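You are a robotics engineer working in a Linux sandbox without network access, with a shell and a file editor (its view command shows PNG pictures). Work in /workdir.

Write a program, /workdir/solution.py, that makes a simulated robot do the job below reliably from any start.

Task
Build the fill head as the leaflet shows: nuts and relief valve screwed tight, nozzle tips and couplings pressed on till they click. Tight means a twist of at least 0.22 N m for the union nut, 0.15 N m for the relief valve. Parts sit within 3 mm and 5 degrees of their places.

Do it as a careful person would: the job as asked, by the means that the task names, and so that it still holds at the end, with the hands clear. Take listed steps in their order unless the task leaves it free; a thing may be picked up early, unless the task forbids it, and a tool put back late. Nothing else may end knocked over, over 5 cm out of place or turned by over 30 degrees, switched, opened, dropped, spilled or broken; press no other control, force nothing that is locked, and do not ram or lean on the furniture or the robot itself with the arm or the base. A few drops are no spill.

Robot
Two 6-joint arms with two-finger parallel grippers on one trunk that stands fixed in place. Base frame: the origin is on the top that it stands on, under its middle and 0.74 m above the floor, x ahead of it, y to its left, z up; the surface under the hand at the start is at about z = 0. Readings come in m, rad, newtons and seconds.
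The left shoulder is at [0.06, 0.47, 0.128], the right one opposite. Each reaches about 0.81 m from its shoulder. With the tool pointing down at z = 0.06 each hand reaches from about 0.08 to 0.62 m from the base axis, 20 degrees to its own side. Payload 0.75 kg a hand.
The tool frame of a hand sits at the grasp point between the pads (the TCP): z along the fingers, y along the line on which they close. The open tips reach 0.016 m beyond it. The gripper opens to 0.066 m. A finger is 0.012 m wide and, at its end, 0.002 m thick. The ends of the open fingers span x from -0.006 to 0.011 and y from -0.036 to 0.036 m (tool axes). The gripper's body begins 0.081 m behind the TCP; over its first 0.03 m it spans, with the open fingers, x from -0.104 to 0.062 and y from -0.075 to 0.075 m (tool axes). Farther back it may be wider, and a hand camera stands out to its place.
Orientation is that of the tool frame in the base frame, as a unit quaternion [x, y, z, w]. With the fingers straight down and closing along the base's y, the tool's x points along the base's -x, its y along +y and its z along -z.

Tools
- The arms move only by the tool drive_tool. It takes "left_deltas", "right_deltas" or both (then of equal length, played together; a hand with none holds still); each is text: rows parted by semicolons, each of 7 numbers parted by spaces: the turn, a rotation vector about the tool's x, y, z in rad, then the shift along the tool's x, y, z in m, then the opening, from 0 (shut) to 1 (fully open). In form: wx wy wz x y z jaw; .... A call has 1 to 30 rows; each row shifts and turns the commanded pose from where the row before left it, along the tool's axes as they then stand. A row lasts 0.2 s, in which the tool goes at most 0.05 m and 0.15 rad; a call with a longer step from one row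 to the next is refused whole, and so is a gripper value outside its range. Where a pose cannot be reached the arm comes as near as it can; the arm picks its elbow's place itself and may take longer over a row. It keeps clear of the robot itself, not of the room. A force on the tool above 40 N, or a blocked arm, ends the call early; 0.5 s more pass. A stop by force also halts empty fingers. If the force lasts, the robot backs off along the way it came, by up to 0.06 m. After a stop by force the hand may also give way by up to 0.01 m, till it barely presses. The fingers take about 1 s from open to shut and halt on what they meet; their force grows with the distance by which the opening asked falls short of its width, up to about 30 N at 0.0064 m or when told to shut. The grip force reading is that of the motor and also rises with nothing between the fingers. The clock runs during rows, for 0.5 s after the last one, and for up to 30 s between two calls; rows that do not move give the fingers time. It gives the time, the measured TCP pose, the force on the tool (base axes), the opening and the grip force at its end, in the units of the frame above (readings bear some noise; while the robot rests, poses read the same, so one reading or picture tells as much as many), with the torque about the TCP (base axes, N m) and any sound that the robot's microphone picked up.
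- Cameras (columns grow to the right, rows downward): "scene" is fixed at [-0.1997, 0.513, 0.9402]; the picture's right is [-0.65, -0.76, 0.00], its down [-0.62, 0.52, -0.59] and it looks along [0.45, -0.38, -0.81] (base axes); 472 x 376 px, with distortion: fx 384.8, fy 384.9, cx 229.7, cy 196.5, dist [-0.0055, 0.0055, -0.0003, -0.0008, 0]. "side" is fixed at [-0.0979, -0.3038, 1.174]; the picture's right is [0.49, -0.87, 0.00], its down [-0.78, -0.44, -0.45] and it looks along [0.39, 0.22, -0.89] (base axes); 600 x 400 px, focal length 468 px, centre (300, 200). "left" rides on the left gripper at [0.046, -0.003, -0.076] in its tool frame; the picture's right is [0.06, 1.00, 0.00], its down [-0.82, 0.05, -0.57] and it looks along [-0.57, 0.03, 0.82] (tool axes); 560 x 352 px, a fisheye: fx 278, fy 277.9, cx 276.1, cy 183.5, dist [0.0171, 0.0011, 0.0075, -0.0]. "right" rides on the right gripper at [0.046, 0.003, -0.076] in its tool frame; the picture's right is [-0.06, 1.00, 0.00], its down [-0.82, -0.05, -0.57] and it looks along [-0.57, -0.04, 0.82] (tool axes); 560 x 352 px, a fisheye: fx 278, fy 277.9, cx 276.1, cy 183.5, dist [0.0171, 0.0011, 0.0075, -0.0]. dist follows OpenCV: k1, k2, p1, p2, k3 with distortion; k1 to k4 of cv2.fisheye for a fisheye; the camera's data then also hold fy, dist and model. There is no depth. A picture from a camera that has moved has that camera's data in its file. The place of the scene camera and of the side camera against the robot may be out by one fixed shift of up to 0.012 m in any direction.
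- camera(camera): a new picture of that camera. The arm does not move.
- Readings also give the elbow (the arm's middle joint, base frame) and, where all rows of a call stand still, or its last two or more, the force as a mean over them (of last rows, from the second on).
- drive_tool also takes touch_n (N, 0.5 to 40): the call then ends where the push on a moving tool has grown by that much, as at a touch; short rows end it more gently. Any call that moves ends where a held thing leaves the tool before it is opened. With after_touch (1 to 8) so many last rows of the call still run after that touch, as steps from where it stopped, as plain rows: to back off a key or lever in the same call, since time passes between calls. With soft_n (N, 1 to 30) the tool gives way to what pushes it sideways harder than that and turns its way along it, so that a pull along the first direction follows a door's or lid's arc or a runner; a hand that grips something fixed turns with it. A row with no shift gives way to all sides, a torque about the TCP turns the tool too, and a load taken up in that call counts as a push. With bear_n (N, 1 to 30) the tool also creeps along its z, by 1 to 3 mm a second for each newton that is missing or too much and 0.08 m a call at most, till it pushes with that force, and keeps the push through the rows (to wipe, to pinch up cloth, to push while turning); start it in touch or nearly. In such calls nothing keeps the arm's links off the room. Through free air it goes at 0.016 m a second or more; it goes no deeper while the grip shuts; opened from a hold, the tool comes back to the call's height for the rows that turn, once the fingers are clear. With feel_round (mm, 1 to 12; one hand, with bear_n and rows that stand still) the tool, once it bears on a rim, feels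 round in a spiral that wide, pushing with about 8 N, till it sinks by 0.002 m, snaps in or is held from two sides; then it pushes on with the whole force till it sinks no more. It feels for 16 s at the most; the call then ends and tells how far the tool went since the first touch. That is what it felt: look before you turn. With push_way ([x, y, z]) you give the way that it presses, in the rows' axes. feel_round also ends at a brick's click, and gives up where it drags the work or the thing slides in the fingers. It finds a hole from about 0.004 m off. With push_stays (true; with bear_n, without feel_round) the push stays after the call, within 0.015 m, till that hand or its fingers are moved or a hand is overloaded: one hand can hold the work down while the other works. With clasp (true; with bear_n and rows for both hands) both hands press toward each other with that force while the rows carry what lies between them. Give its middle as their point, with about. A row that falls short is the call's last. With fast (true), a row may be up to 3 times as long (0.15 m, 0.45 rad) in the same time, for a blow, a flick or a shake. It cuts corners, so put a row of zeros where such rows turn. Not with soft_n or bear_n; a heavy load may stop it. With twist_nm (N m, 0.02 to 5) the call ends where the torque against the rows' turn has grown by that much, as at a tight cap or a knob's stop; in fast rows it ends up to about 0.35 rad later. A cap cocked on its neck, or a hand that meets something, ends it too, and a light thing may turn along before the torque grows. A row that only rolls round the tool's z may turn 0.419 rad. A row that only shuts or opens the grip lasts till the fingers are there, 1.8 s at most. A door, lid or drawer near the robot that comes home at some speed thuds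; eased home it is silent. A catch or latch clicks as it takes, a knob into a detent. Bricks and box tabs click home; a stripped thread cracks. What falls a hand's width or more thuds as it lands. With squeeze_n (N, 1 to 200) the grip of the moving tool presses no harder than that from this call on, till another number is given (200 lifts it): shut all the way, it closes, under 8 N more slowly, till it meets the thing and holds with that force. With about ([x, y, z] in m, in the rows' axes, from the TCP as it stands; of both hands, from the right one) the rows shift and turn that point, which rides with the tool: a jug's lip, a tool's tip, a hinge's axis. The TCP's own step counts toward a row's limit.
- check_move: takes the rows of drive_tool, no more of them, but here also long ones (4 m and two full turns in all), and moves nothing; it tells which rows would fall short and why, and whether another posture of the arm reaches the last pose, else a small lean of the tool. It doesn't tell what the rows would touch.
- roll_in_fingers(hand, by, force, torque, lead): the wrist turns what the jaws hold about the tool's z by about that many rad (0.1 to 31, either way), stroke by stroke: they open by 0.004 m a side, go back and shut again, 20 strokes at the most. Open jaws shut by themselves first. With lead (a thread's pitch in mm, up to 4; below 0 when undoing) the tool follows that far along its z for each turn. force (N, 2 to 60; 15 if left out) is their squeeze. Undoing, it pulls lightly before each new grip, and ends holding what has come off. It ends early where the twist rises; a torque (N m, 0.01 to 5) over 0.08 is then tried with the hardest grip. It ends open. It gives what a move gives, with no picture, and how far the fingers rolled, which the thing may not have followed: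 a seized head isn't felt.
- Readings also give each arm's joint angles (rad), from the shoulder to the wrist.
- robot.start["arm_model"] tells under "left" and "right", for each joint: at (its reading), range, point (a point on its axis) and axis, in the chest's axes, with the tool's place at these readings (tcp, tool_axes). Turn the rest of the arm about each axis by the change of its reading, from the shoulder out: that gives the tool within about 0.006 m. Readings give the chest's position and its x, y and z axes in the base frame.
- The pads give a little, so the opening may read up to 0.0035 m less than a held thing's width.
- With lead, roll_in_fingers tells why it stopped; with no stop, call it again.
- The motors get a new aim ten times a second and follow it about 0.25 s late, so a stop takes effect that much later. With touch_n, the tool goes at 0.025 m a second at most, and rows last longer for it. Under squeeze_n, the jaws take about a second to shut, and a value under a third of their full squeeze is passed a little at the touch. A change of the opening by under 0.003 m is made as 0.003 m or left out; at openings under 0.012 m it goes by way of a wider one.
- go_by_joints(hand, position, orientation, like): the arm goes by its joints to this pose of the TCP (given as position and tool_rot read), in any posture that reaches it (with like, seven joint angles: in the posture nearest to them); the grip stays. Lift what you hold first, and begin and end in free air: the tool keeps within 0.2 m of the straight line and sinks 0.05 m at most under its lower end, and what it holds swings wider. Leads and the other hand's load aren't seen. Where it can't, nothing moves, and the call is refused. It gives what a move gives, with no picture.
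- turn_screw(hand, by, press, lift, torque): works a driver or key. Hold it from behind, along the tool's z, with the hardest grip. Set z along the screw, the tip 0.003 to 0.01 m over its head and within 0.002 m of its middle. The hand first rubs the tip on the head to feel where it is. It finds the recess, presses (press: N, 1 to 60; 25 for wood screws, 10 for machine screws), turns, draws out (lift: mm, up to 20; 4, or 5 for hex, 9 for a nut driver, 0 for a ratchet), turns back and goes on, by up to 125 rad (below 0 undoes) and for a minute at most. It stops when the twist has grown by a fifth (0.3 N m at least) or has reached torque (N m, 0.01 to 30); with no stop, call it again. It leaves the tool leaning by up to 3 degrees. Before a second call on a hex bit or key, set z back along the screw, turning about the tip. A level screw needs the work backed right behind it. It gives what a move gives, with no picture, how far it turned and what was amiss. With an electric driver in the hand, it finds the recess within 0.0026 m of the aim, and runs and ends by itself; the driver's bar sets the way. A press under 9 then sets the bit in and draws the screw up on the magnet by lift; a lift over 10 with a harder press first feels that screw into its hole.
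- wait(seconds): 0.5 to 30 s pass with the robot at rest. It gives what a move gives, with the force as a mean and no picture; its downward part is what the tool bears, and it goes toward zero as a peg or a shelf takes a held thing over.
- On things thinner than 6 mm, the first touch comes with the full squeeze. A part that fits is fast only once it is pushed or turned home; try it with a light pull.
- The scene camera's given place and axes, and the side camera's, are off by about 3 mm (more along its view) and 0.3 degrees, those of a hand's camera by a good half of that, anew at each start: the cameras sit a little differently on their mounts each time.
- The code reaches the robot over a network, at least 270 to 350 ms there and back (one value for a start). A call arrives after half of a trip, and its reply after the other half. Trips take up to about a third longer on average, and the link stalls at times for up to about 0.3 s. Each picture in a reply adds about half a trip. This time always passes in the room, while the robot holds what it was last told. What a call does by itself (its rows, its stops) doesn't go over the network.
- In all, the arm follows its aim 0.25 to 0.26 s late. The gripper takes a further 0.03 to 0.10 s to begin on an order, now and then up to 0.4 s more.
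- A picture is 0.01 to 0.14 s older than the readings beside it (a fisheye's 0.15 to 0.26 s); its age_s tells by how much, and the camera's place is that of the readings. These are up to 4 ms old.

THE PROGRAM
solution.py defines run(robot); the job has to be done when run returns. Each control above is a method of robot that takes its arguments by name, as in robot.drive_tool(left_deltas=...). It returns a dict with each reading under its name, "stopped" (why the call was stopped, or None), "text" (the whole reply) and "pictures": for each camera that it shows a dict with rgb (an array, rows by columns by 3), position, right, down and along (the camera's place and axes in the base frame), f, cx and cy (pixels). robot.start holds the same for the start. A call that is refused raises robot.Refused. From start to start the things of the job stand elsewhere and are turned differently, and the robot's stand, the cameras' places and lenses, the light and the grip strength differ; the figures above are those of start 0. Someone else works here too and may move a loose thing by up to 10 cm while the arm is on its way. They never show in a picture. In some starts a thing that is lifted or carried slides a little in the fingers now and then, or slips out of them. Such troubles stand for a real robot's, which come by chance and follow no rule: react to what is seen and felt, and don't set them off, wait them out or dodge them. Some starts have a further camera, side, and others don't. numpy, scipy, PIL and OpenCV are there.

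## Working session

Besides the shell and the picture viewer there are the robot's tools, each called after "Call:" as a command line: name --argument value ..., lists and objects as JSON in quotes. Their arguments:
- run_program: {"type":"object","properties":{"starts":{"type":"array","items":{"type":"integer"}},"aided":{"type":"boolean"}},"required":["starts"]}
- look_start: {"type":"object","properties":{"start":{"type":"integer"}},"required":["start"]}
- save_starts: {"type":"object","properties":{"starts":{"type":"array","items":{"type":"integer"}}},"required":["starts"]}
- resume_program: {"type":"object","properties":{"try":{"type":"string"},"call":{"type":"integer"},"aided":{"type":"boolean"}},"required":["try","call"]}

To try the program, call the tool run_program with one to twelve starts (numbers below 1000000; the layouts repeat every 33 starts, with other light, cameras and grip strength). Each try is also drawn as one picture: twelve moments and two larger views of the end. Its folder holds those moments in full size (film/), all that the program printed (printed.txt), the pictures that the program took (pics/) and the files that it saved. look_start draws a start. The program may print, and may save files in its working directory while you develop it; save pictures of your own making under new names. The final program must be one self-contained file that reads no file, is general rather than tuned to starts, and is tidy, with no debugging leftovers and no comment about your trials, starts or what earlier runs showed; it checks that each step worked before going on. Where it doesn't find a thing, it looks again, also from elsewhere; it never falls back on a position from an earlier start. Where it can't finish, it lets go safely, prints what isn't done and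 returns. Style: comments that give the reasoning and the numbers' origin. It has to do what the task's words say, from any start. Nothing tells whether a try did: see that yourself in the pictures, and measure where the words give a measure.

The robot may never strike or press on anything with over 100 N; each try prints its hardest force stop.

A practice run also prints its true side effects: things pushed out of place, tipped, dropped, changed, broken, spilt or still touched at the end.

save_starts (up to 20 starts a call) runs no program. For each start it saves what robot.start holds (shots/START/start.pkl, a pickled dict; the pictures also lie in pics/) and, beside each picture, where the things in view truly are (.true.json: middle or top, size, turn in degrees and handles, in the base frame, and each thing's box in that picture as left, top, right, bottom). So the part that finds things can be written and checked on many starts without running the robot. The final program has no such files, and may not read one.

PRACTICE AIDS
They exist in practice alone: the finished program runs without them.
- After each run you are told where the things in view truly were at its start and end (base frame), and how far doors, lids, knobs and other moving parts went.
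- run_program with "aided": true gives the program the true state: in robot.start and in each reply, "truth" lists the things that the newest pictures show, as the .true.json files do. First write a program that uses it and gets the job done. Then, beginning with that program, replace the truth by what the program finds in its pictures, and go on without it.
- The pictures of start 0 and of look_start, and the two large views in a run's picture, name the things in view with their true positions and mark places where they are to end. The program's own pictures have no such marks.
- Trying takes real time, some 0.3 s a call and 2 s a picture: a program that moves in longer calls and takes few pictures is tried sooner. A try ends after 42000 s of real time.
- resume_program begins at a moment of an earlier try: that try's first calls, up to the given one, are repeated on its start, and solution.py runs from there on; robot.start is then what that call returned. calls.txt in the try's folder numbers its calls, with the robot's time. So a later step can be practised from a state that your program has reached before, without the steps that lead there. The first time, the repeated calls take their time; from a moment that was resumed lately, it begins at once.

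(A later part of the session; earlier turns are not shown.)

```bash
cd /workdir; cat src/40_arm.py src/45_space.py
```

```text
# --------------------------------------------------------------------------
# The arms. Joints: waist, shoulder, elbow, forearm roll, wrist pitch, tool roll.
# --------------------------------------------------------------------------

# Link lengths from robot.start["arm_model"].
UPPER_ARM, FOREARM, HAND = np.array([0.05955, 0, 0.3]), 0.3, 0.1997
# Inside the joints' ranges, and away from the stretched elbow and the straight wrist.
LOWEST = np.array([-2.9, -1.6, 0.42, -2.8, 0.3, -2.85])
HIGHEST = np.array([2.9, 1.17, 2.95, 2.8, 2.12, 2.85])
POINTING_DOWN = np.diag([-1.0, 1, -1])


class Trouble(Exception):
    """A step has not worked out; the text says how."""


def tool_turn(azimuth, tilt):
    """Fingers down, then raised by tilt towards the azimuth; the fisheye is then underneath."""
    return rot_z(azimuth) @ rot_y(-tilt) @ POINTING_DOWN


class Arm:
    """One arm: where its tool truly is, and how to get it to a pose in spite of friction.

    The readings differ from the truth by degrees. A Kalman filter, fed by pictures of the
    manifold, learns the reasons: joint offsets, sag under gravity, play in the forearm, the
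    base's place and the camera's mount. A last part holds only near the latest picture.
    """

    OFFSETS, SAG, PLAY, BASE, MOUNT, LOCAL = (slice(0, 6), slice(6, 10), 10, slice(11, 14),
                                              slice(14, 20), slice(20, 26))
    LOCAL_SPREAD = spread(1e-3, 1.5e-3, 2e-3, 5e-3, 4e-3, 3e-3)

    def __init__(self, robot, side):
        self.robot, self.side = robot, side
        self.sign = 1 if side == "left" else -1
        self.shoulder = np.add(robot.start["arm_model"][side]["point"][1], robot.start["chest position"])
        self.read(robot.start)
        self.given_mount = invert(self.forward(self.q)) @ picture_pose(robot.start["pictures"][side])
        self.state = np.zeros(26)
        self.covariance = spread(0.02, 0.02, 0.025, 0.05, 0.05, 0.05, 1.5e-3, 3e-3, 0.01, 0.01, 0.01,
                                 0.008, 0.008, 0.005, *[0.003] * 3, *[0.002] * 3, *[0] * 6)
        self.covariance[self.LOCAL, self.LOCAL] = self.LOCAL_SPREAD
        self.last_look = self.q
        self.command, self.aim, self.direction, self.jaw = self.q, self.q, np.zeros(6), 1.0
        self.held, self.table_tint = None, None

    # ---- kinematics

    def links(self, q):
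        """The frames of upper arm, forearm, forearm's end and tool."""
        upper = frame(rot_z(q[0]) @ rot_y(q[1]), self.shoulder)
        fore = upper @ frame(rot_y(q[2]), UPPER_ARM)
        wrist = fore @ frame(rot_z(q[3]), FOREARM * Z)
        pitch = rot_y(q[4])
        return upper, fore, wrist, wrist @ frame(pitch @ rot_z(q[5]), HAND * pitch[:, 2])

    def forward(self, q):
        return self.links(q)[3]

    def inverse(self, T):
        """The joints for a pose, with the wrist pitched down; None if it is out of reach."""
        wrist = T[:3, 3] - HAND * T[:3, 2] - self.shoulder
        upper, slant = norm(UPPER_ARM), np.arctan2(UPPER_ARM[0], UPPER_ARM[2])
        cosine = (wrist @ wrist - upper ** 2 - FOREARM ** 2) / (2 * upper * FOREARM)
        if abs(cosine) > 1:
            return None
        bend, waist = np.arccos(cosine), heading(wrist)
        lean = np.arctan2(norm(wrist[:2]), wrist[2]) - np.arctan2(FOREARM * np.sin(bend), upper + FOREARM * cosine)
        M = (rot_z(waist) @ rot_y(lean + bend)).T @ T[:3, :3]
        return np.array([waist, lean - slant, bend + slant, np.arctan2(M[1, 2], M[0, 2]),
                         np.arccos(np.clip(M[2, 2], -1, 1)), np.arctan2(M[2, 1], -M[2, 0])])

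    def gravity(self, q):
        """The torque of the arm's own weight on each joint; the masses (kg) are estimates."""
        upper, fore, wrist, tool = self.links(q)
        hand = 0.8 * (apply(tool, [-0.01, 0, -0.1]) - wrist[:3, 3])
        from_elbow = hand + 0.8 * FOREARM * fore[:3, 2] + 0.73 * 0.187 * fore[:3, 2]
        from_shoulder = from_elbow + upper[:3, :3] @ (1.53 * UPPER_ARM + 0.79 * 0.207 * Z)
        moments = np.array([from_shoulder, from_elbow, hand, hand])
        axes = np.array([upper[:3, 1], upper[:3, 1], fore[:3, 2], wrist[:3, 1]])
        return np.r_[0, 9.81 * (moments[:, 0] * axes[:, 1] - moments[:, 1] * axes[:, 0]), 0]

    # ---- the true pose

    def nearness(self, q):
        return np.exp(-norm(q - self.last_look) / 0.8)

    def error(self, q, state, torque):
        """True joints minus read ones."""
        error = state[self.OFFSETS] + state[self.LOCAL] * self.nearness(q) + np.r_[0, state[self.SAG], 0] * torque
        error[3] += state[self.PLAY] * np.tanh(torque[3] / 0.05)
        return error

    def tool(self, q=None):
        q = self.q if q is None else q
        return shifted(self.forward(q + self.error(q, self.state, self.gravity(q))), self.state[self.BASE])

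    def mount(self):
        return self.given_mount @ from_twist(self.state[self.MOUNT])

    def joints_for(self, T, exact=True):
        """The readings at which the tool truly has this pose; None outside the safe ranges."""
        true = self.inverse(shifted(T, -self.state[self.BASE]))
        if true is None:
            return None
        q = true - self.state[self.OFFSETS]
        for _ in range(2 if exact else 0):
            q = true - self.error(q, self.state, self.gravity(q))
        return q if (q > LOWEST).all() and (q < HIGHEST).all() else None

    def look(self):
        """A new picture, with the camera's pose as far as it is known."""
        picture = self.robot.camera(camera=self.side)["pictures"][self.side]
        q = self.inverse(picture_pose(picture) @ invert(self.given_mount))
        if q is not None and abs(q - self.q).max() < 0.05:
            self.q = q
        kept = self.nearness(self.q)
        self.state[self.LOCAL] *= kept
        self.covariance[self.LOCAL] *= kept
        self.covariance[:, self.LOCAL] *= kept
        self.covariance[self.LOCAL, self.LOCAL] += (1 - 0.95 * kept ** 2) * self.LOCAL_SPREAD
        self.last_look = self.q
        return View(picture, self.tool() @ self.mount(), self.mount(), self.width, self.table_tint)

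    def sensitivity(self, model):
        """How the state moves a model at this pose in the picture, as a twist in its axes."""
        torque = self.gravity(self.q)

        def camera(state):
            tool = shifted(self.forward(self.q + self.error(self.q, state, torque)), state[self.BASE])
            return tool @ self.given_mount @ from_twist(state[self.MOUNT])

        back = invert(model) @ camera(self.state)
        return np.array([to_twist(back @ invert(camera(self.state + 1e-5 * e)) @ model) / 1e-5
                         for e in np.eye(len(self.state))]).T

    def learn(self, sensitivity, fit):
        """Take in a fit whose guess and spread came from the state by this sensitivity."""
        gain = self.covariance @ sensitivity.T @ fit.prior
        self.state = self.state + gain @ fit.twist
        self.covariance = self.covariance - gain @ (np.linalg.inv(fit.prior) - fit.covariance) @ gain.T

    def learn_mount(self, view):
        """The open fingers show where the camera sits on the hand."""
        sensitivity = np.zeros((6, len(self.state)))
        sensitivity[:, self.MOUNT] = -carry_over(view.mount)
        covariance = sensitivity @ self.covariance @ sensitivity.T + spread(*[1e-3] * 3, *[0.15 * MM] * 3)
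        edges = finger_edges(self.width)
        fit = Fit(view, invert(view.mount), covariance, lambda eye: edges, view.lit)
        if fit.share < 0.7:
            return False
        self.learn(sensitivity, fit)
        view.mount, view.pose = self.mount(), self.tool() @ self.mount()
        return True

    # ---- moving

    def read(self, reply):
        self.reply = reply
        turn = Rotation.from_quat(reply[self.side + "_tool_rot"]).as_matrix()
        q = self.inverse(frame(turn, reply[self.side + "_position"]))
        self.q = self.joint_readings(reply) if q is None else q
        self.width = reply[self.side + "_gripper_width"]
        self.grip_force = reply[self.side + "_grip_force"]
        self.force = np.array(reply.get(self.side + "_mean force", reply[self.side + "_force"]))

    def joint_signs(self):
        """The left arm counts its waist and its two rolls the other way round."""
        return np.array([-self.sign, 1, 1, -self.sign, 1, -self.sign])

    def joint_readings(self, reply):
        return np.delete(reply[self.side + "_joint angles"], 2) * self.joint_signs()

    def lag(self, q, direction):
        """Command minus reading for joints that arrive in this direction (from measured steps)."""
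        torque = self.gravity(q)
        sag = np.array([0, 3, 7.5, 0, 1, 0]) + np.array([0, 2.8, 0, 8, 5, 0]) * torque
        friction = np.array([2.2, 9.5, 7.5, 2.5, 3.3, 2.8]) + np.array([0, 1.35, 0, 0, 0, 0]) * abs(torque)
        return (direction * friction - sag) * 1e-3

    def synchronise(self):
        """Make the robot's commanded pose a known one: rows only tell changes."""
        command = self.q + self.lag(self.q, np.zeros(6))
        T = self.forward(command)
        self.read(self.robot.go_by_joints(
            hand=self.side, position=T[:3, 3].tolist(), orientation=Rotation.from_matrix(T[:3, :3]).as_quat().tolist(),
            like=np.insert(command * self.joint_signs(), 2, 0).tolist()))
        self.command, self.aim, self.direction = command, self.q, np.zeros(6)

    def send(self, commands, step=45 * MM, pause=1, **options):
        """Drive the commanded joints through these values, a row going one step at the most."""
        poses, last = [self.forward(self.command)], self.command
        for command in commands:
            count = 1
            while True:
                part = [self.forward(last + (command - last) * (k + 1) / count) for k in range(count)]
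                rows = np.array([to_twist(invert(a) @ b) for a, b in zip(poses[-1:] + part, part)])
                excess = max(norm(rows[:, :3]).max() / 0.14, norm(rows[:, 3:]).max() / step,
                             abs(command - last).max() / count / 0.2)
                if excess <= 1:
                    break
                count = max(count + 1, int(count * excess))
            poses, last = poses + part, command
        rows = [to_twist(invert(a) @ b) for a, b in zip(poses, poses[1:])] + [np.zeros(6)] * pause
        for first in range(0, len(rows), 30):
            text = ";".join(" ".join(f"{v:.7f}" for v in (*row, self.jaw)) for row in rows[first:first + 30])
            self.read(self.robot.drive_tool(**{self.side + "_deltas": text}, **options))
            if self.reply["stopped"]:
                self.after_stop()
                return False
        self.command = last
        return True

    def after_stop(self):
        if "now the measured one" in self.reply["stopped"]:
            self.command, self.aim, self.direction = self.q, self.q, np.zeros(6)
        else:
            reply = self.reply
            self.synchronise()
            self.reply = reply

    def follow(self, path, free=True, **options):
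        """Bring the readings through these joint values. False if the robot stopped the move."""
        commands = []
        for q in path:
            self.direction = np.where(abs(q - self.aim) > 1.2e-3, np.sign(q - self.aim), self.direction)
            self.aim = q
            commands.append(q + self.lag(q, self.direction))
        if not self.send(commands, **options):
            return False
        if free:
            self.trim()
        return True

    def trim(self):
        """Book what a free move has left over as an error in the command, so the next makes up for it.

        The tool's place drifts slowly, so most of its error stays; its turn mostly scatters.
        """
        aimed, reached = self.forward(self.aim), self.forward(self.q)
        standing = self.inverse(frame(aimed[:3, :3], reached[:3, 3]))
        if standing is not None and norm(reached[:3, 3] - aimed[:3, 3]) < 10 * MM:
            self.command = self.command + 0.7 * (standing - self.aim) + 0.25 * (self.q - standing)

    def miss(self, T, point=(0, 0, 0)):
        """How far a point that rides with the tool is from where this pose would have it."""
        return apply(T, point) - apply(self.tool(), point)

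    def home_in(self, T, point=(0, 0, 0), within=0.5 * MM, tries=4):
        """Come down to the pose again until a point of the tool is that near its place, seen from above.

        Every joint backs off and arrives the way it will go on, so that friction acts alike each time.
        """
        for _ in range(tries):
            q, above = self.joints_for(T), self.joints_for(shifted(T, 3 * MM * Z))
            if q is None or above is None or norm(self.miss(T, point) * [1, 1, 0.25]) < within:
                return
            onward = np.where(abs(q - above) > 0.4e-3, np.sign(q - above), np.where(self.direction < 0, -1, 1))
            back = q - onward * np.maximum(abs(q - above), [3e-3, 6e-3, 4e-3, 3e-3, 3e-3, 3e-3])
            self.follow([back, back, q])

    def set_jaw(self, width, **options):
        self.jaw = float(np.clip(width / FULL_OPENING, 0, 1))
        self.send([], pause=2, **options)


# --------------------------------------------------------------------------
# Free space.
# --------------------------------------------------------------------------

# Behind the fingers, in tool axes: their rail, the fisheye on its bracket, a second
# camera's housing, and motor with wrist. Last the forearm, in its own axes.
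HAND_BODY = [Hull(Box(*ends).corners) for ends in (
    ((-20, -77, -104), (30, 77, -79)), ((-40, -50, -125), (30, 50, -85)), ((30, -12, -110), (62, 12, -72)),
    ((-124, -24, -140), (-30, 24, -92)), ((-36, -42, -230), (42, 42, -100)))]
FOREARM_BODY = Hull(Box((-32, -40, -300), (32, 40, 30)).corners)
POLE = Turned([(60, 0), (60, 45), (40, 45), (40, 600)])
ARM_BASE, BASE_BOX = Turned([(103, 0), (103, 8), (72, 79), (42, 79), (42, 190)]), Box((-195, -52, 0), (-60, 52, 65))
# The other arm, roughly: upper arm, forearm and hand, each in its own axes.
LIMBS = Box((-40, -50, 0), (90, 50, 340)), Box((-40, -50, 0), (40, 50, 300)), Box((-125, -80, -230), (65, 80, 20))


@lru_cache(None)
def hand_hulls(width_mm):
    return [Hull(finger_corners(width_mm * MM, side)) for side in (1, -1)] + HAND_BODY


class Space:
    """Tells how near an arm comes to a set of bodies and to the table."""

    FAR = 30 * MM

    def __init__(self, bodies, floor=0.0):
        self.points, self.floor = np.vstack([body.skin() for body in bodies]), floor

    def hand_gap(self, tool, width, load=None):
        """load is a hull that rides with the tool. The fingertips may come close to the table."""
        hulls = hand_hulls(round(width / MM)) + ([load] if load else [])
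        points = apply(invert(tool), self.points[norm(self.points - apply(tool, -0.08 * Z)) < 0.2])
        heights = [(hull.corners @ tool[2, :3]).min() + tool[2, 3] - self.floor for hull in hulls]
        return min(min(heights[:2]) + 5 * MM, *heights[2:], *(hull.gap(points, self.FAR) for hull in hulls))

    def gap(self, arm, q, width, load=None):
        _, _, wrist, tool = (shifted(T, arm.state[arm.BASE]) for T in arm.links(q + arm.state[arm.OFFSETS]))
        points = self.points[norm(self.points - apply(wrist, -0.13 * Z)) < 0.2]
        return min(self.hand_gap(tool, width, load), FOREARM_BODY.gap(apply(invert(wrist), points), self.FAR))

    def passes(self, arm, path, width, load, margin):
        """Whether the joint path keeps the margin; near its ends, only as much as they have."""
        first, last = (self.gap(arm, q, width, load) - 2 * MM for q in (path[0], path[-1]))
        for a, b in zip(path, path[1:]):
            count = 1 + int(sweep(b - a) / 0.03)
            for q in np.linspace(a, b, count, endpoint=False)[::-1]:
                needed = min(margin, first + 0.1 * sweep(q - path[0]), last + 0.1 * sweep(q - path[-1]))
                if self.gap(arm, q, width, load) < needed:
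                    return False
        return True

    def route(self, arm, goal, width, load=None, margin=20 * MM):
        """Joint values that lead to the goal: straight if that is free, else over the top."""
        start, rng = arm.q, np.random.default_rng(0)
        if self.passes(arm, [start, goal], width, load, margin):
            return [goal]
        lifts = [(0.05, 0), (0.1, 0), (0.1, 0.08), (0.18, 0.03), (0.26, 0.05), (0.26, 0.18)]
        for attempt in range(120):
            up, back = lifts[attempt % len(lifts)]
            vias = [raised(arm, start, up, back), raised(arm, goal, up, back)]
            if attempt >= len(lifts):
                detour = np.mean(vias, 0) + rng.normal(0, 1, 6) * [0.3, 0.25, 0.25, 0.3, 0.3, 0.6]
                vias = [vias[0]] * rng.integers(2) + [np.clip(detour, LOWEST, HIGHEST)] + [vias[1]] * rng.integers(2)
            if self.passes(arm, [start, *vias, goal], width, load, margin * (1 - attempt / 200)):
                return [*vias, goal]
        raise Trouble("no free way for the " + arm.side + " arm")


def sweep(change):
    """About how far any point of the hand goes for this change of the joints."""
    return norm(change * [0.55, 0.55, 0.4, 0.17, 0.22, 0.13])


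def raised(arm, q, up, back):
    """The posture with the wrist higher and drawn back, and the tool turned as little as may be."""
    T = arm.forward(q)
    wrist = T[:3, 3] - HAND * T[:3, 2] - arm.shoulder
    height = min(wrist[2] + up, max(wrist[2], 0.46))
    out = np.clip(norm(wrist[:2]) - back, min(norm(wrist[:2]), 0.25), np.sqrt(0.59 ** 2 - height ** 2))
    lifted = arm.inverse(shifted(T, np.r_[unit(wrist[:2]) * out, height] - wrist))
    return q if lifted is None else np.clip(lifted, LOWEST, HIGHEST)
```

```bash
cd /workdir; cat src/50_cell.py src/55_grasps.py src/58_ways.py
```

```text
# --------------------------------------------------------------------------
# The work cell: what stands where, and looking at it.
# --------------------------------------------------------------------------

# The line of sight (tool axes) through the middle of the picture's part above the fingers.
SIGHT = unit(np.array([-0.3, 0, 0.95]))


def table_tint(view):
    """The tint of the bare table, which fills most of a picture taken from high up."""
    tint = view.tint()[(view.free > 0) & (view.rgb[..., 1] > 40)]
    tint = tint[tint[:, 1] > -0.1]
    return np.median(tint[tint[:, 0] > np.percentile(tint[:, 0], 90) - 0.1], 0)


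class Cell:
    def __init__(self, robot):
        self.robot = robot
        self.arms = [Arm(robot, "left"), Arm(robot, "right")]
        self.manifold = None
        self.plate, self.parts, self.rack, self.seats = [], [], [], leaflet_steps()
        # Until the table has been surveyed, tubes may stand anywhere and the leaflet anywhere behind.
        self.floor = 0.135
        self.leaflet = [Body(Box((0, -550, 0), (10, 550, 270)), frame(at=0.5 * X))]

    def bodies(self, without=()):
        stand = [Body(shape, frame(at=(arm.shoulder + arm.state[arm.BASE]) * [1, 1, 0]))
                 for arm in self.arms for shape in (ARM_BASE, BASE_BOX)]
        return [b for b in [Body(POLE, frame())] + stand + self.plate + self.rack + self.leaflet + self.parts
                if b not in without]

    def other(self, arm):
        return self.arms[arm is self.arms[0]]

    def space(self, arm, without=()):
        upper, fore, _, tool = self.other(arm).links(self.other(arm).q)
        limbs = [Body(shape, pose) for shape, pose in zip(LIMBS, (upper, fore, tool))]
        return Space(self.bodies([arm.held, *without]) + limbs, self.floor)

    def travel(self, arm, goal):
        load = arm.held and Hull(apply(arm.grip, arm.held.shape.skin))
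        path = self.space(arm).route(arm, goal, max(arm.width, arm.jaw * FULL_OPENING), load)
        if not arm.follow(path):
            raise Trouble("stopped on the way: " + arm.reply["stopped"])

    def viewpoint(self, arm, target, azimuth, tilt, distance):
        """The joints at which the hand camera has the target in the free part of its picture."""
        turn = tool_turn(azimuth, tilt)
        return arm.joints_for(frame(turn, target - turn @ (distance * SIGHT + arm.given_mount[:3, 3])), False)

    # ---- the manifold, and the arms' errors

    def find_manifold(self, view):
        """Its place in a plan of the picture: a grey rectangle of its size with table beside it."""
        step = 4 * MM
        x, y = np.meshgrid(np.arange(0.1, 0.48, step), np.arange(-0.45, 0.45, step), indexing="ij")
        uv = view.pixels(np.stack([x, y, 0 * x + PLATE_TOP], -1))
        grey = sample(view.foreign().astype(np.float32), uv) * (sample(view.rgb, uv)[..., 0] > 55)
        vote = ((2 * grey - 1) * view.shows(uv)).astype(np.float32)
        size = np.round((PLATE.high - PLATE.low)[1::-1] / step).astype(int)
        inner, outer = (cv2.boxFilter(vote, -1, tuple(size + k), normalize=False) for k in (0, 12))
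        score = (2 * inner - outer) / size.prod()
        best = np.unravel_index(score.argmax(), score.shape)
        return frame(at=(x[best], y[best], 0)) if score[best] > 0.85 else None

    def sight_manifold(self, arm, view=None):
        """Take a picture and correct the arm's model by where the manifold shows in it."""
        view = view or arm.look()
        sensitivity = arm.sensitivity(self.manifold)
        covariance = sensitivity @ arm.covariance @ sensitivity.T + spread(*[3e-4] * 3, *[0.1 * MM] * 3)
        in_front = [b for b in self.bodies(self.plate[:6] + self.leaflet) if norm(b.pose[:2, 3] - self.manifold[:2, 3]) < 0.3]
        fit = Fit(view, invert(view.pose) @ self.manifold, covariance, unhidden(manifold_edges, self.manifold, in_front))
        view.fixed = fit.matched >= 25 and fit.share > 0.6 and fit.surprise() < 5
        if view.fixed:
            arm.learn(sensitivity, fit)
            view.pose, view.mount = arm.tool() @ arm.mount(), arm.mount()
        view.fit = fit
        return view

    def place_manifold(self, pose):
        self.manifold = pose
        pieces = [(PLATE, 0 * Z), (BRACKETS, 0 * Z), *((PORT, place) for place in PORT_PLACES),
                  (POST, BEER_PLACE), (STUD, STUD_PLACE), (POST, GAS_PLACE)]
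        self.plate = [Body(shape, shifted(pose, place)) for shape, place in pieces]

    def calibrate(self, arm):
        """Look at the manifold from high up in postures that differ as much as they can."""
        rng, space, first = np.random.default_rng(0), self.space(arm), self.manifold is None
        if first:
            # The manifold is put where the first picture has it; the base's place takes up the error.
            arm.covariance[arm.BASE, arm.BASE] += spread(0.03, 0.03, 0)
        postures = []
        while len(postures) < 60:
            target = (0.3 * X if first else self.manifold[:3, 3]) + [0, rng.uniform(-0.05, 0.15) * arm.sign, PLATE_TOP]
            q = self.viewpoint(arm, target, rng.uniform(-np.pi, np.pi), rng.uniform(-0.7, 0.7), rng.uniform(0.2, 0.34))
            if q is not None and abs(q[5]) < 2.2 and abs(q[3]) < 1.3 and space.gap(arm, q, FULL_OPENING) >= space.FAR:
                postures.append(q)
        postures.sort(key=lambda q: -(arm.forward(q) @ arm.given_mount)[2, 3] + 0.3 * arm.forward(q)[2, 2])
        done, tints, mounted = [], [], False
        while len(done) < 7:
            if len(postures) < 44:
                raise Trouble("the " + arm.side + " hand's camera doesn't make out the manifold")
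            q = postures.pop(0)
            self.travel(arm, q)
            view = arm.look()
            mounted = mounted or arm.learn_mount(view)
            tints.append(table_tint(view))
            arm.table_tint = view.table_tint = np.median(tints, 0)
            if self.manifold is None and (pose := self.find_manifold(view)) is not None:
                self.place_manifold(pose)
            if self.manifold is not None and self.sight_manifold(arm, view).fixed:
                done.append(q)
                postures.sort(key=lambda p: -norm((p - np.array(done)) * [2, 1, 1, 1, 1, 0.4]).min())
        # Put the room's origin back where the robot has its own, as well as the arms so far tell.
        calibrated = [arm] if first else self.arms
        error = np.mean([each.state[each.BASE] for each in calibrated], 0) * [1, 1, 0]
        for each in calibrated:
            each.state[each.BASE] -= error
        self.place_manifold(shifted(self.manifold, -error))

    def park(self, arm):
        q = arm.joints_for(frame(tool_turn(0.5 * arm.sign, 0), (0.3, 0.6 * arm.sign, 0.27)))
        if abs(q - arm.q).max() > 0.1:
            self.travel(arm, q)

    def survey_postures(self, arm):
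        """High over the arm's half of the table, with the camera turned all ways."""
        stations = [(0.24, 0.20), (0.38, 0.16), (0.42, 0.36), (0.41, 0.56), (0.28, 0.62), (0.28, 0.40)]
        for k, (x, y) in enumerate(stations):
            at = np.array([x, y * arm.sign, 0.23])
            for roll in (-2.1, 0, 2.1)[::(-1) ** k]:
                for tilt in (-0.15, 0, 0.15):
                    q = arm.joints_for(frame(tool_turn(heading(at - arm.shoulder) + roll, tilt), at))
                    if q is not None:
                        yield q
                        break

    # ---- the loose things

    def survey(self):
        views = []
        for arm in self.arms:
            for q in self.survey_postures(arm):
                self.travel(arm, q)
                views.append(self.sight_manifold(arm))
            self.park(arm)
        self.take_stock(views)
        self.floor = 0.0

    def take_stock(self, views):
        known = self.bodies(self.parts + self.rack + self.leaflet)
        plan = Plan(views, known)
        for blob in plan.blobs():
            pose, length, width = plan.rectangle(blob)
            if 0.39 < length < 0.48 and 0.5 < pose[0, 3] < 0.8 and width > 0.08:
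                turn = rot_z((heading(pose[:3, 1]) + np.pi / 2) % np.pi - np.pi / 2)
                foot = frame(turn, pose[:3, 3] - turn[:, 0] * width / 2)
                self.leaflet = [Body(LEAFLET_FOOT, foot), Body(LEAFLET, foot @ frame(rot_y(LEAFLET_LEAN)))]
            elif not plan.apart(blob):
                continue
            elif abs(length - 0.195) < 0.02 and abs(width - 0.067) < 0.015 and blob.sum() * plan.STEP ** 2 > 0.8 * length * width:
                rack = Body(RACK, pose)
                rack.clarity = refine(rack, pose[:3, 3], lambda eye: block_edges(RACK, eye), best_views(views, pose[:3, 3], 3), known, 3 * MM, 0.03)
                self.rack = [rack]
                self.parts += [Part(TUBE, frame(at=apply(rack.pose, place)), "racked") for place in RACK_PLACES]
            elif length < 0.13 and (part := identify(plan, blob, KINDS[1:], views, known)):
                self.parts.append(part)
# --------------------------------------------------------------------------
# Choosing grips. The pads always close across a part's axis, so a grip is
# given by the hand's lean from that axis and its spin about it.
# --------------------------------------------------------------------------

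LEANS = np.radians([0, 180] + [side * lean for lean in (12, 25, 37, 45, 52, 62, 76, 90, 110, 128, 143, 160)
                               for side in (1, -1)])
SPINS = np.arange(24) * np.pi / 12
# The point (tool axes) that grips: in the pads' middle, 6 mm short of their ends.
PAD = np.array([3.5, 0, 10]) * MM
# Beyond this tilt of the hand its body meets the table or the manifold.
MOST_TILT = 1.1
# What a hand must keep from other things at a grip; it is placed to about 1.5 mm.
LEAST_GAP, EASY_GAP = 2.5 * MM, 12 * MM
# What it is worth to save setting a part down once more, against tilt (rad) and tight gaps.
LEG_COST = 3
# The room between each open finger and the part, and what it costs to have less of it.
SPARES = (5 * MM, 0), (2.5 * MM, 1.5)


def grip_pose(kind, lean):
    """A part's pose in the tool. At lean 0 its top points at the wrist; above 0, to the fisheye's side."""
    turn = rot_y(np.pi - lean)
    return frame(turn, PAD - kind.waist * turn[:, 2])


def strain(q):
    """A cost that grows near the joints' limits, where the arm is placed less well."""
    return 0.3 * abs(q[3]) + 0.1 * abs(q[5]) + (np.maximum(0.25 - np.minimum(q - LOWEST, HIGHEST - q), 0) * 4).sum()


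Hold = namedtuple("Hold", "cost arm grip tool opening")
Leg = namedtuple("Leg", "cost start take goal give")


class Station:
    """A pose at which a part is taken up or set down, by a straight move of rise from above."""

    def __init__(self, arms, space, kind, pose, rise, seat=None):
        self.arms, self.space, self.kind, self.pose, self.rise = arms, space, kind, pose, rise
        self.seat, self.holds = seat, {}

    def hold(self, arm, lean):
        """The best way for this arm to hold the part here at this lean; None if there is none."""
        if (arm, lean) not in self.holds:
            self.holds[arm, lean] = self.search(arm, lean)
        return self.holds[arm, lean]

    def search(self, arm, lean):
        options, best, grip, axis = [], None, grip_pose(self.kind, lean), along(self.pose[:3, 2], self.pose[:3, 3])
        # At a lean of 0.47 the fisheye sees a part end on, and can't tell where a long one's foot is.
        blind = (self.kind.length / 0.09) ** 2 * np.exp(-((lean - 0.47) / 0.4) ** 2)
        # The fingers close along a level line: any line will do for a standing part.
        for spin in SPINS if abs(axis[2, 2]) > 0.99 else (0, np.pi):
            tool = axis @ frame(rot_z(spin)) @ invert(grip)
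            tilt = np.arccos(-tool[2, 2].clip(-1, 1))
            if tilt < MOST_TILT and (q := arm.joints_for(tool, False)) is not None:
                options += [Hold(strain(q) + tilt + blind + extra, arm, grip, tool, min(self.kind.girth + 2 * spare, FULL_OPENING))
                            for spare, extra in SPARES]
        for option in sorted(options, key=lambda hold: hold.cost):
            if best and option.cost > best.cost:
                break
            gap = self.gap(option)
            cost = option.cost + 3 * max(0, 1 - gap / EASY_GAP)
            if gap > LEAST_GAP and (not best or cost < best.cost):
                best = option._replace(cost=cost)
        return best

    def gap(self, hold):
        """The least gap that the open hand keeps on its way down to a hold."""
        least = np.inf
        for height in np.linspace(0, self.rise, 2 + int(self.rise / (25 * MM))):
            q = hold.arm.joints_for(shifted(hold.tool, height * Z), False)
            least = min(least, 0 if q is None else self.space.gap(hold.arm, q, hold.opening))
            if least <= LEAST_GAP:
                break
        return least

    def link(self, other):
        """The best leg by which one arm brings the part from here to another station, or None."""
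        first, second = sorted((self, other), key=lambda station: -len(station.holds))
        legs = [Leg(self.hold(arm, lean).cost + other.hold(arm, lean).cost, self, self.hold(arm, lean),
                    other, other.hold(arm, lean))
                for arm in self.arms for lean in LEANS if first.hold(arm, lean) and second.hold(arm, lean)]
        return min(legs, key=lambda leg: leg.cost, default=None)


def cheapest(ways):
    return min(ways, key=lambda way: sum(leg.cost + LEG_COST for leg in way), default=None)


def plan_way(start, goal, stops):
    """The legs that bring a part from start to goal, set down at up to two of the stops between."""
    ways = [[leg] for leg in [start.link(goal)] if leg]
    if ways and ways[0][0].cost < LEG_COST + 2:
        return ways[0]
    firsts, lasts = [], []
    for stop in stops:
        last = stop.link(goal)
        first = start.link(stop) if last or len(firsts) < 12 else None
        firsts, lasts = firsts + [first] * bool(first), lasts + [last] * bool(last)
        if first and last:
            ways.append([first, last])
            if len(ways) > 8:
                break
    if not ways:
        for first, last in product(*(sorted(legs, key=lambda leg: leg.cost)[:8] for legs in (firsts, lasts))):
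            if middle := first.goal.link(last.start):
                ways.append([first, middle, last])
    return cheapest(ways)
class Planner(Cell):
    RISE = 40 * MM      # over a loose part: the fingers then clear its neighbours, and it fills the picture

    def seat_pose(self, seat, height=0.0):
        return shifted(self.manifold, seat.place + height * Z)

    def bare_spots(self, part):
        """Places on the table with room for a part and the fingers, spread out, the most useful first."""
        grid = np.array(list(product(np.arange(0.1, 0.5, 0.02), np.arange(-0.5, 0.5, 0.02), [10 * MM])))
        room = np.min([body.distance(grid) for body in self.bodies([part])], 0) - part.shape.length / 2
        grid, room = grid[room > 25 * MM], room[room > 25 * MM]
        # Both arms reach best in the middle, in front of the manifold.
        worth = np.minimum(room, 60 * MM) * 4 - norm(grid - 0.18 * X)
        spots = []
        for spot in grid[np.argsort(-worth)]:
            if all(norm(spot - other) > 0.05 + 0.12 * abs(spot[1]) for other in spots):
                spots.append(spot)
        return spots

    def stops(self, part, space, seat=None):
        """Stations at which a part may wait: a tube in a free port, anything on the table."""
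        kind = part.shape
        if kind is TUBE:
            for other in self.seats:
                if other.kind is TUBE and other is not seat and not other.part:
                    yield self.seat_station(other, space)
        rest = kind.rests[0]
        for spot in self.bare_spots(part):
            for yaw in np.arange(12) * 5 * np.pi / 6 if rest else [0]:
                yield Station(self.arms, space, kind, kind.resting(rest, yaw, spot), self.RISE)

    def seat_station(self, seat, space, height=None):
        height = (seat.rest if seat.kind in (VALVE, NUT) else 0) if height is None else height
        return Station(self.arms, space, seat.kind, self.seat_pose(seat, height), seat.entry - height + 15 * MM, seat)

    def way(self, part, seat):
        space = Space(self.bodies([part]))
        start = Station(self.arms, space, part.shape, part.pose, self.RISE)
        return plan_way(start, self.seat_station(seat, space), self.stops(part, space, seat))
```

```bash
cd /workdir; cat src/60_hands.py x_dev.py x_h.py x_e.py x_base.py off.py build.sh tt.sh
```

```text
# --------------------------------------------------------------------------
# Taking parts up and setting them down.
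# --------------------------------------------------------------------------

FULL_SQUEEZE = 200
# A free hand stays up to 5 mm above its aim. Aimed this far below, it bears with about 12 N.
BEARING = 7.5 * MM


class Hands(Planner):
    def line(self, arm, start, end):
        """The joints along a straight move of the tool; None if some of it is out of reach."""
        move = to_twist(invert(start) @ end)
        count = 1 + int(norm(move[3:]) / (20 * MM) + norm(move[:3]) / 0.2)
        path = [arm.joints_for(start @ from_twist(move * (k + 1) / count)) for k in range(count)]
        return None if any(q is None for q in path) else path

    def glide(self, arm, end, step=12 * MM, **options):
        path = self.line(arm, arm.tool(arm.aim), end)
        if path is None:
            raise Trouble("out of the " + arm.side + " arm's reach")
        return arm.follow(path, step=step, **options)

    def go_to(self, arm, tool):
        q = arm.joints_for(tool)
        if q is None:
            raise Trouble("out of the " + arm.side + " arm's reach")
        self.park(self.other(arm))
        self.travel(arm, q)

    def sight_held(self, arm, view, doubt=0.1):
        """Fit the held part in the picture; the pads leave it free to slide and swing between them.

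        doubt is 1 for a new grip. A small part's distance and lean show only weakly, so a slip
        is believed only if it explains clearly more of the picture.
        """
        kind, camera = arm.held.shape, invert(view.mount)
        fingers = [Body(hull, frame()) for hull in hand_hulls(round(arm.width / MM) + 2)[:2]]
        carry = carry_over(invert(arm.grip) @ frame(at=PAD))
        spreads = doubt ** 2 * spread(0.012, 0.02, 0.012, 1.2 * MM, 0.4 * MM, 1.2 * MM), spread(0.01, 0.15, 0.01, 4 * MM, 0.3 * MM, 4 * MM)
        firm, slid = (Fit(view, camera @ arm.grip, carry @ each @ carry.T,
                          unhidden(kind.edges, arm.grip, fingers, 0.3 * MM), view.lit) for each in spreads)
        if slid.quality > firm.quality + 0.15 and slid.share > 0.55:
            arm.grip = view.mount @ slid.pose
        elif doubt == 1 and firm.share > 0.5:
            arm.grip = view.mount @ firm.pose

    def take(self, part, hold, rise):
        arm, kind, expected = hold.arm, part.shape, part.pose
        arm.jaw = hold.opening / FULL_OPENING
        self.go_to(arm, shifted(hold.tool, rise * Z))
        view = self.sight_manifold(arm)
        if refine(part, part.middle(), kind.edges, [view], self.bodies(), 2.5 * MM, 0.08) < 0.3:
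            raise Trouble("the " + kind.name + " is not where it was")
        # The hand follows the part's shift and, if it lies on its side, its turn.
        waists = [apply(pose, kind.waist * Z) for pose in (expected, part.pose)]
        turn = (heading(part.pose[:3, 2]) - heading(expected[:3, 2])) * (abs(expected[2, 2]) < 0.9)
        tool = frame(rot_z(turn), np.r_[waists[1][:2], waists[0][2]]) @ frame(at=-waists[0]) @ hold.tool
        self.glide(arm, shifted(tool, 4 * MM * Z))
        arm.home_in(shifted(tool, 4 * MM * Z), within=0.8 * MM)
        self.glide(arm, tool, free=False)
        arm.set_jaw(0, squeeze_n=FULL_SQUEEZE)
        if not -4.5 * MM < arm.width - kind.girth < 1.5 * MM:
            raise Trouble("the fingers didn't close on the " + kind.name)
        arm.held, part.state = part, "held"
        arm.grip = invert(arm.tool()) @ tool @ hold.grip
        arm.grip[1, 3] = 0
        self.glide(arm, shifted(tool, rise * Z))
        self.sight_held(arm, arm.look(), 1)

    def over(self, hold, height):
        """The tool's pose that has the held part at this height over where the hold was to put it."""
        grip = hold.arm.grip
        swing = Rotation.align_vectors([grip[:3, 2]], [hold.grip[:3, 2]])[0].as_matrix()
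        return shifted(hold.tool @ hold.grip, height * Z) @ invert(frame(swing @ hold.grip[:3, :3], grip[:3, 3]))

    def height(self, hold, q=None):
        """How far the held part's foot is over where the hold was to put it."""
        return (hold.arm.tool(q) @ hold.arm.grip - hold.tool @ hold.grip)[2, 3]

    def hover(self, hold, height, aside=0):
        """Bring the held part's foot right over its place, by the manifold in the hand's pictures."""
        arm = hold.arm
        self.glide(arm, shifted(self.over(hold, height), aside))
        for _ in range(3):
            self.sight_held(arm, self.sight_manifold(arm))
            tool = shifted(self.over(hold, height), aside)
            miss = norm(arm.miss(tool, arm.grip[:3, 3])[:2])
            arm.home_in(tool, arm.grip[:3, 3])
            if miss < 1.5 * MM:
                break

    def sink(self, hold, height, aside=0):
        """Go down step by step, till the part's foot is at this height (True) or bears on something."""
        arm, top = hold.arm, self.height(hold)
        while (now := self.height(hold)) > height + 1 * MM:
            # Rims come near the start and the end of the way; between them it is quicker.
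            stride = np.clip(min(top - now - 20 * MM, now - height - 20 * MM), 0, 25 * MM)
            aim = max(now - BEARING - stride, height - 0.5 * BEARING)
            if not self.glide(arm, shifted(self.over(hold, aim), aside), step=7 * MM, free=False):
                return False
            if now - self.height(hold) < 0.7 * MM:
                break
        return self.height(hold) < height + 3 * MM

    def let_go(self, hold, rise):
        arm = hold.arm
        arm.held.pose, arm.held = arm.tool() @ arm.grip, None
        arm.set_jaw(hold.opening)
        self.glide(arm, shifted(arm.tool(), rise * Z))

    def lay_down(self, hold, station):
        arm, part = hold.arm, hold.arm.held
        self.go_to(arm, self.over(hold, station.rise))
        self.sight_held(arm, self.sight_manifold(arm))
        self.glide(arm, self.over(hold, 4 * MM))
        self.sink(hold, -1 * MM)
        self.let_go(hold, station.rise)
        part.pose, part.state = station.pose, "loose"
        refine(part, part.middle(), part.shape.edges, [self.sight_manifold(arm)], self.bodies(), 5 * MM, 0.12)

    def insert(self, hold, station):
        """Bring the held part down on its seat, as far as it goes without force."""
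        arm, seat = hold.arm, station.seat
        floor = (self.seat_pose(seat) - station.pose)[2, 3]
        self.go_to(arm, self.over(hold, station.rise))
        for attempt in range(7):
            aside = rot_z(attempt * 2.2) @ X * 1.3 * MM * (attempt > 1)
            self.hover(hold, floor + seat.entry + 5 * MM, aside)
            if self.sink(hold, max(floor + seat.rest, 0), aside):
                return
        raise Trouble("the " + seat.name + " doesn't go on")
import pickle, time, os, glob, traceback
np.set_printoptions(linewidth=200, suppress=True, precision=1)
LOG, MOVES, TR = [], [], open('trace.txt', 'w', buffering=1)
def tr(*a): print(*a, file=TR)
def keep(view, arm, tag, **more):
    LOG.append(dict(tag=tag, side=arm.side, png=cv2.imencode('.png', view.rgb.astype(np.uint8))[1], pose=view.pose, mount=view.mount,
                    width=arm.width, focal=view.focal, centre=view.centre, bend=view.bend, q=arm.q, n=arm.robot.n, tint=getattr(arm, 'table_tint', None),
                    kind=arm.held and arm.held.shape.name, grip=getattr(arm, 'grip', None), fits=[], **more))
    view.entry = LOG[-1]; view.index = len(LOG) - 1
class Proxy:
    def __init__(self, robot, n=0): self.r, self.n, self.start, self.Refused = robot, n, robot.start, robot.Refused
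    def __getattr__(self, name):
        f = getattr(self.r, name)
        def call(**k):
            self.n += 1
            return f(**k)
        return call
def checkpoint(cell, tag):
    names = {id(v): k for k, v in globals().items() if isinstance(v, (type, Turned, Box, Hull)) or type(v).__name__ == 'Kind'}
    class P(pickle.Pickler):
        def persistent_id(self, o): return 'ROBOT' if isinstance(o, Proxy) else names.get(id(o))
    with open('ck_%04d_%s.pkl' % (cell.robot.n, tag), 'wb') as f: P(f).dump(cell)
    tr('=== checkpoint', cell.robot.n, tag)
def restore(robot, run, n):
    robot.n = n
    class U(pickle.Unpickler):
        def persistent_load(self, k): return robot if k == 'ROBOT' else globals()[k]
    c = U(open(glob.glob('/workdir/runs/%s/ck_%04d_*' % (run, n))[0], 'rb')).load()
    c.__class__ = globals().get('Job', Hands)
    if not hasattr(c, 'seats'): c.seats = leaflet_steps()
    return c
def dump(cell):
    pickle.dump(dict(log=LOG, manifold=cell.manifold, moves=MOVES), open('log.pkl', 'wb'))
def extra(r):
    return ' '.join(l for l in r['text'].split('\n') if not l.startswith(('t:', 'left_', 'right_', 'chest', 'left joints', 'right joints')))[:700]
_send = Arm.send
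def _logged_send(self, commands, **k):
    q0, c0 = self.q, self.command; ok = _send(self, commands, **k); t = self.tool()[:3, 3]
    MOVES.append(dict(side=self.side, q0=q0, c0=c0, q=self.q, c=self.command, aim=self.aim, d=self.direction, n=self.robot.n, F=self.force, w=self.width, ok=ok))
    tr('  %d %.0fs %s' % (self.robot.n, self.reply['t'], self.side[0]), np.round(t * 1e3).astype(int), 'off', (t - self.tool(self.aim)[:3, 3]) * 1e3, 'w%.1f g%.0f F' % (self.width * 1e3, self.grip_force), np.round(self.force).astype(int), 'Mz %.2f' % self.reply[self.side + '_moment'][2], extra(self.reply))
    return ok
Arm.send = _logged_send
_look = Arm.look
def _logged_look(self):
    v = _look(self); keep(v, self, ''); return v
Arm.look = _logged_look
_fit = Fit.__init__
def _logged_fit(self, view, *a, **k):
    _fit(self, view, *a, **k)
    import sys; who = sys._getframe(1).f_code.co_qualname.replace('.<locals>.<genexpr>', '').split('.')[-1]
    if hasattr(view, 'entry'):
        view.entry['fits'].append((who, getattr(self, 'samples', None), self.guess, self.pose))
        if Fit.quiet is not None: return Fit.quiet.append(self)
        d = view.pose[:3, :3] @ (self.pose - self.guess)[:3]
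        tr('    v%d %s n%d sh%.2f q%.2f' % (view.index, who, self.matched, self.share, self.quality), 'd', d[:, 3] * 1e3, 'ax', np.degrees(d[:, 2]))
Fit.__init__ = _logged_fit
_held = Hands.sight_held
def _logged_held(self, arm, view, *a):
    g = arm.grip.copy(); Fit.quiet = []; _held(self, arm, view, *a); f = Fit.quiet; Fit.quiet = None
    pad = apply(invert(g), PAD)
    tr('    v%d held n%d q%.2f/%.2f' % (view.index, f[0].matched, f[0].quality, f[1].quality), *(['pad', (apply(arm.grip, pad) - PAD) * 1e3, 'lean %.1f' % np.degrees(to_twist(arm.grip @ invert(g))[1])] if (g != arm.grip).any() else []), 'SLID' * int(f[1].quality > f[0].quality + 0.15))
Hands.sight_held = _logged_held; Fit.quiet = None
def observe(cell, arm, p, az, tilt, d):
    cell.travel(arm, cell.viewpoint(arm, p, az, tilt, d)); return cell.sight_manifold(arm)
def measure(cell, arm, part, shift=1.0, height=3.0, lean=0.03):
    view = cell.sight_manifold(arm); near = [b for b in cell.bodies([part] + cell.plate[:9]) if b.distance(part.middle()[None])[0] < 0.12]
    fit = Fit(view, invert(view.pose) @ part.pose, spread(lean, lean, 0.01, shift * MM, shift * MM, height * MM), unhidden(part.shape.edges, part.pose, near))
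    p = view.pose @ fit.pose; tr('MEASURE', part.shape.name, (p - cell.manifold)[:3, 3] * 1e3, 'ax', np.degrees(p[:2, 2]), 'sig', np.sqrt(np.diag(fit.covariance))[3:] * 1e3, 'share %.2f' % fit.share)
    return p
def coax(cell, arm, at, rise=0.04):
    sp = cell.space(arm); o = [(strain(q), T) for az in SPINS if (q := arm.joints_for(T := frame(tool_turn(az, 0), at))) is not None]
    return min(o, key=lambda x: x[0])[1]
def rollit(cell, arm, **k):
    r = cell.robot.roll_in_fingers(hand=arm.side, **k); arm.read(r); tr('ROLL', k, cell.robot.n, r['t'], arm.tool()[:3, 3] * 1e3, 'q6 %.2f' % arm.q[5], 'w %.1f' % (arm.width * 1e3), arm.force, r[arm.side + '_moment'], r['stopped'], '|', extra(r)); arm.jaw = arm.width / FULL_OPENING; arm.synchronise()
def rolltorque(arm):
    return (arm.tool()[:3, 2] @ arm.reply[arm.side + '_moment'])
def lean_of(h): return round(np.degrees(np.arctan2(h.grip[0, 2], -h.grip[2, 2])))
def xfill(cell, seat, part=None):
    while True:
        cand = [part] if part else sorted([p for p in cell.parts if p.shape is seat.kind and p.state != 'fitted'], key=lambda p: norm(p.middle() - cell.seat_pose(seat)[:3, 3]))
        part, way = next((p, w) for p in cand if (w := cell.way(p, seat))); leg = way[0]
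        tr('LEG', seat.name, len(way), leg.take.arm.side, lean_of(leg.take), '%.1f %.1f' % (leg.take.cost, leg.give.cost), 'q', np.round(leg.take.arm.joints_for(leg.give.tool), 2).tolist())
        cell.take(part, leg.take, leg.start.rise)
        if not leg.goal.seat: cell.lay_down(leg.give, leg.goal); continue
        cell.insert(leg.give, leg.goal); tr('height %.1f' % (1e3 * cell.height(leg.give)))
        if leg.goal.seat is seat: return part, leg
        cell.let_go(leg.give, leg.goal.rise); part.pose = leg.goal.pose
def xdone(cell, seat, part, leg):
    cell.let_go(leg.give, leg.goal.rise); part.pose, part.state, seat.part = leg.goal.pose, 'fitted', part; measure(cell, leg.give.arm, part)
def run(robot):
    robot = Proxy(robot); cell = restore(robot, '025_start0', 285); L, R = cell.arms; M = cell.manifold; P = cell.parts; S = cell.seats
    try:
        for seat in S[2:6]:
            part, leg = xfill(cell, seat); checkpoint(cell, 'in'); xdone(cell, seat, part, leg); checkpoint(cell, 'done')
    except Exception: traceback.print_exc()
    finally: dump(cell)
def run(robot):
    robot = Proxy(robot); cell = Hands(robot); L, R = cell.arms
    try:
        for arm in cell.arms: arm.synchronise()
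        cell.park(R)
        for arm in cell.arms:
            cell.calibrate(arm); cell.park(arm)
        cell.survey(); checkpoint(cell, 'survey'); print(robot.n, cell.manifold[:3, 3] * 1e3)
        for i, p in enumerate(cell.parts): print(i, p.shape.name, p.middle() * 1e3, round(np.degrees(heading(p.pose[:3, 2]))), round(getattr(p, 'clarity', 0), 2), round(p.shade, 2))
    finally:
        dump(cell)
# offline: restore a checkpoint without a robot
from dv import *
import lib,glob
class Dummy: n=0
def load(run,n=None):
    class U(pickle.Unpickler):
        def persistent_load(self,k): return Dummy() if k=='ROBOT' else getattr(lib,k)
        def find_class(self,m,k): return getattr(lib,k) if m in('<run_path>','__main__') else super().find_class(m,k)
    f=sorted(glob.glob('runs/%s/ck_%s*'%(run,'' if n is None else '%04d'%n)))[-1 if n is None else 0]
    return U(open(f,'rb')).load()
def sh(c,st):
    t=time.time(); o=[]
    for arm in c.arms:
        o.append(arm.side[0]+': '+' '.join('%d(%.1f,az%d)'%(round(np.degrees(l)),h.cost,np.degrees(heading(h.tool[:3,2]+1e-3*-h.tool[:3,0]))) for l in sorted(LEANS) if (h:=st.hold(arm,l))))
    print('   ',*o,'%.1fs'%(time.time()-t))
def lean_of(h): return round(np.degrees(np.arctan2(h.grip[0,2],-h.grip[2,2])))
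def ws(way): return 'NONE' if not way else ' > '.join('%s%d(%.1f+%.1f)%s'%(l.take.arm.side[0],lean_of(l.take),l.take.cost,l.give.cost,'' if l is way[-1] else '@'+(l.goal.seat.name[-1] if l.goal.seat else '%.2f,%.2f'%tuple(l.goal.pose[:2,3]))) for l in way)
def dry(c,skip=0):
    if not hasattr(c,'seats'): c.seats=leaflet_steps()
    for seat in c.seats[skip:]:
        t=time.time(); cand=[p for p in c.parts if p.shape is seat.kind and p.state!='fitted']
        if seat.kind is COUPLING: cand=[(max if 'grey' in seat.name else min)(cand,key=lambda p:p.shade)]
        W=[(p,c.way(p,seat)) for p in cand]; ok=[x for x in W if x[1]]
        p,w=min(ok,key=lambda x:sum(l.cost+3 for l in x[1])) if ok else W[0]
        print(seat.name,ws(w),'| others',[len(w) if w else 0 for _,w in W],'%.1fs'%(time.time()-t))
        p.pose,p.state,seat.part=c.seat_pose(seat),'fitted',p
#!/bin/bash
# usage: build.sh [experiment.py]  -> solution.py (src + experiment) and lib.py (src only)
cd /workdir
python - "$@" <<'PY'
import glob,sys
t="\n\n".join(open(f).read().strip("\n")+"\n" for f in sorted(glob.glob("src/*.py")))
open("lib.py","w").write(t)
for f in sys.argv[1:]: t+="\n\n"+open(f).read()
open("solution.py","w").write(t)
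PY
python -m py_compile solution.py
#!/bin/bash
# tt.sh RUN [from-call] [to-call]: compact trace
awk -v a=${2:-0} -v b=${3:-99999} '/^  [0-9]/{n=$1} n>=a && n<=b' /workdir/runs/$1/trace.txt | sed -E 's/ +/ /g; s/\[ /[/g; s/ Mz [-0-9.]+//; s/sight_manifold/M/' | cut -c1-${W:-150}
```

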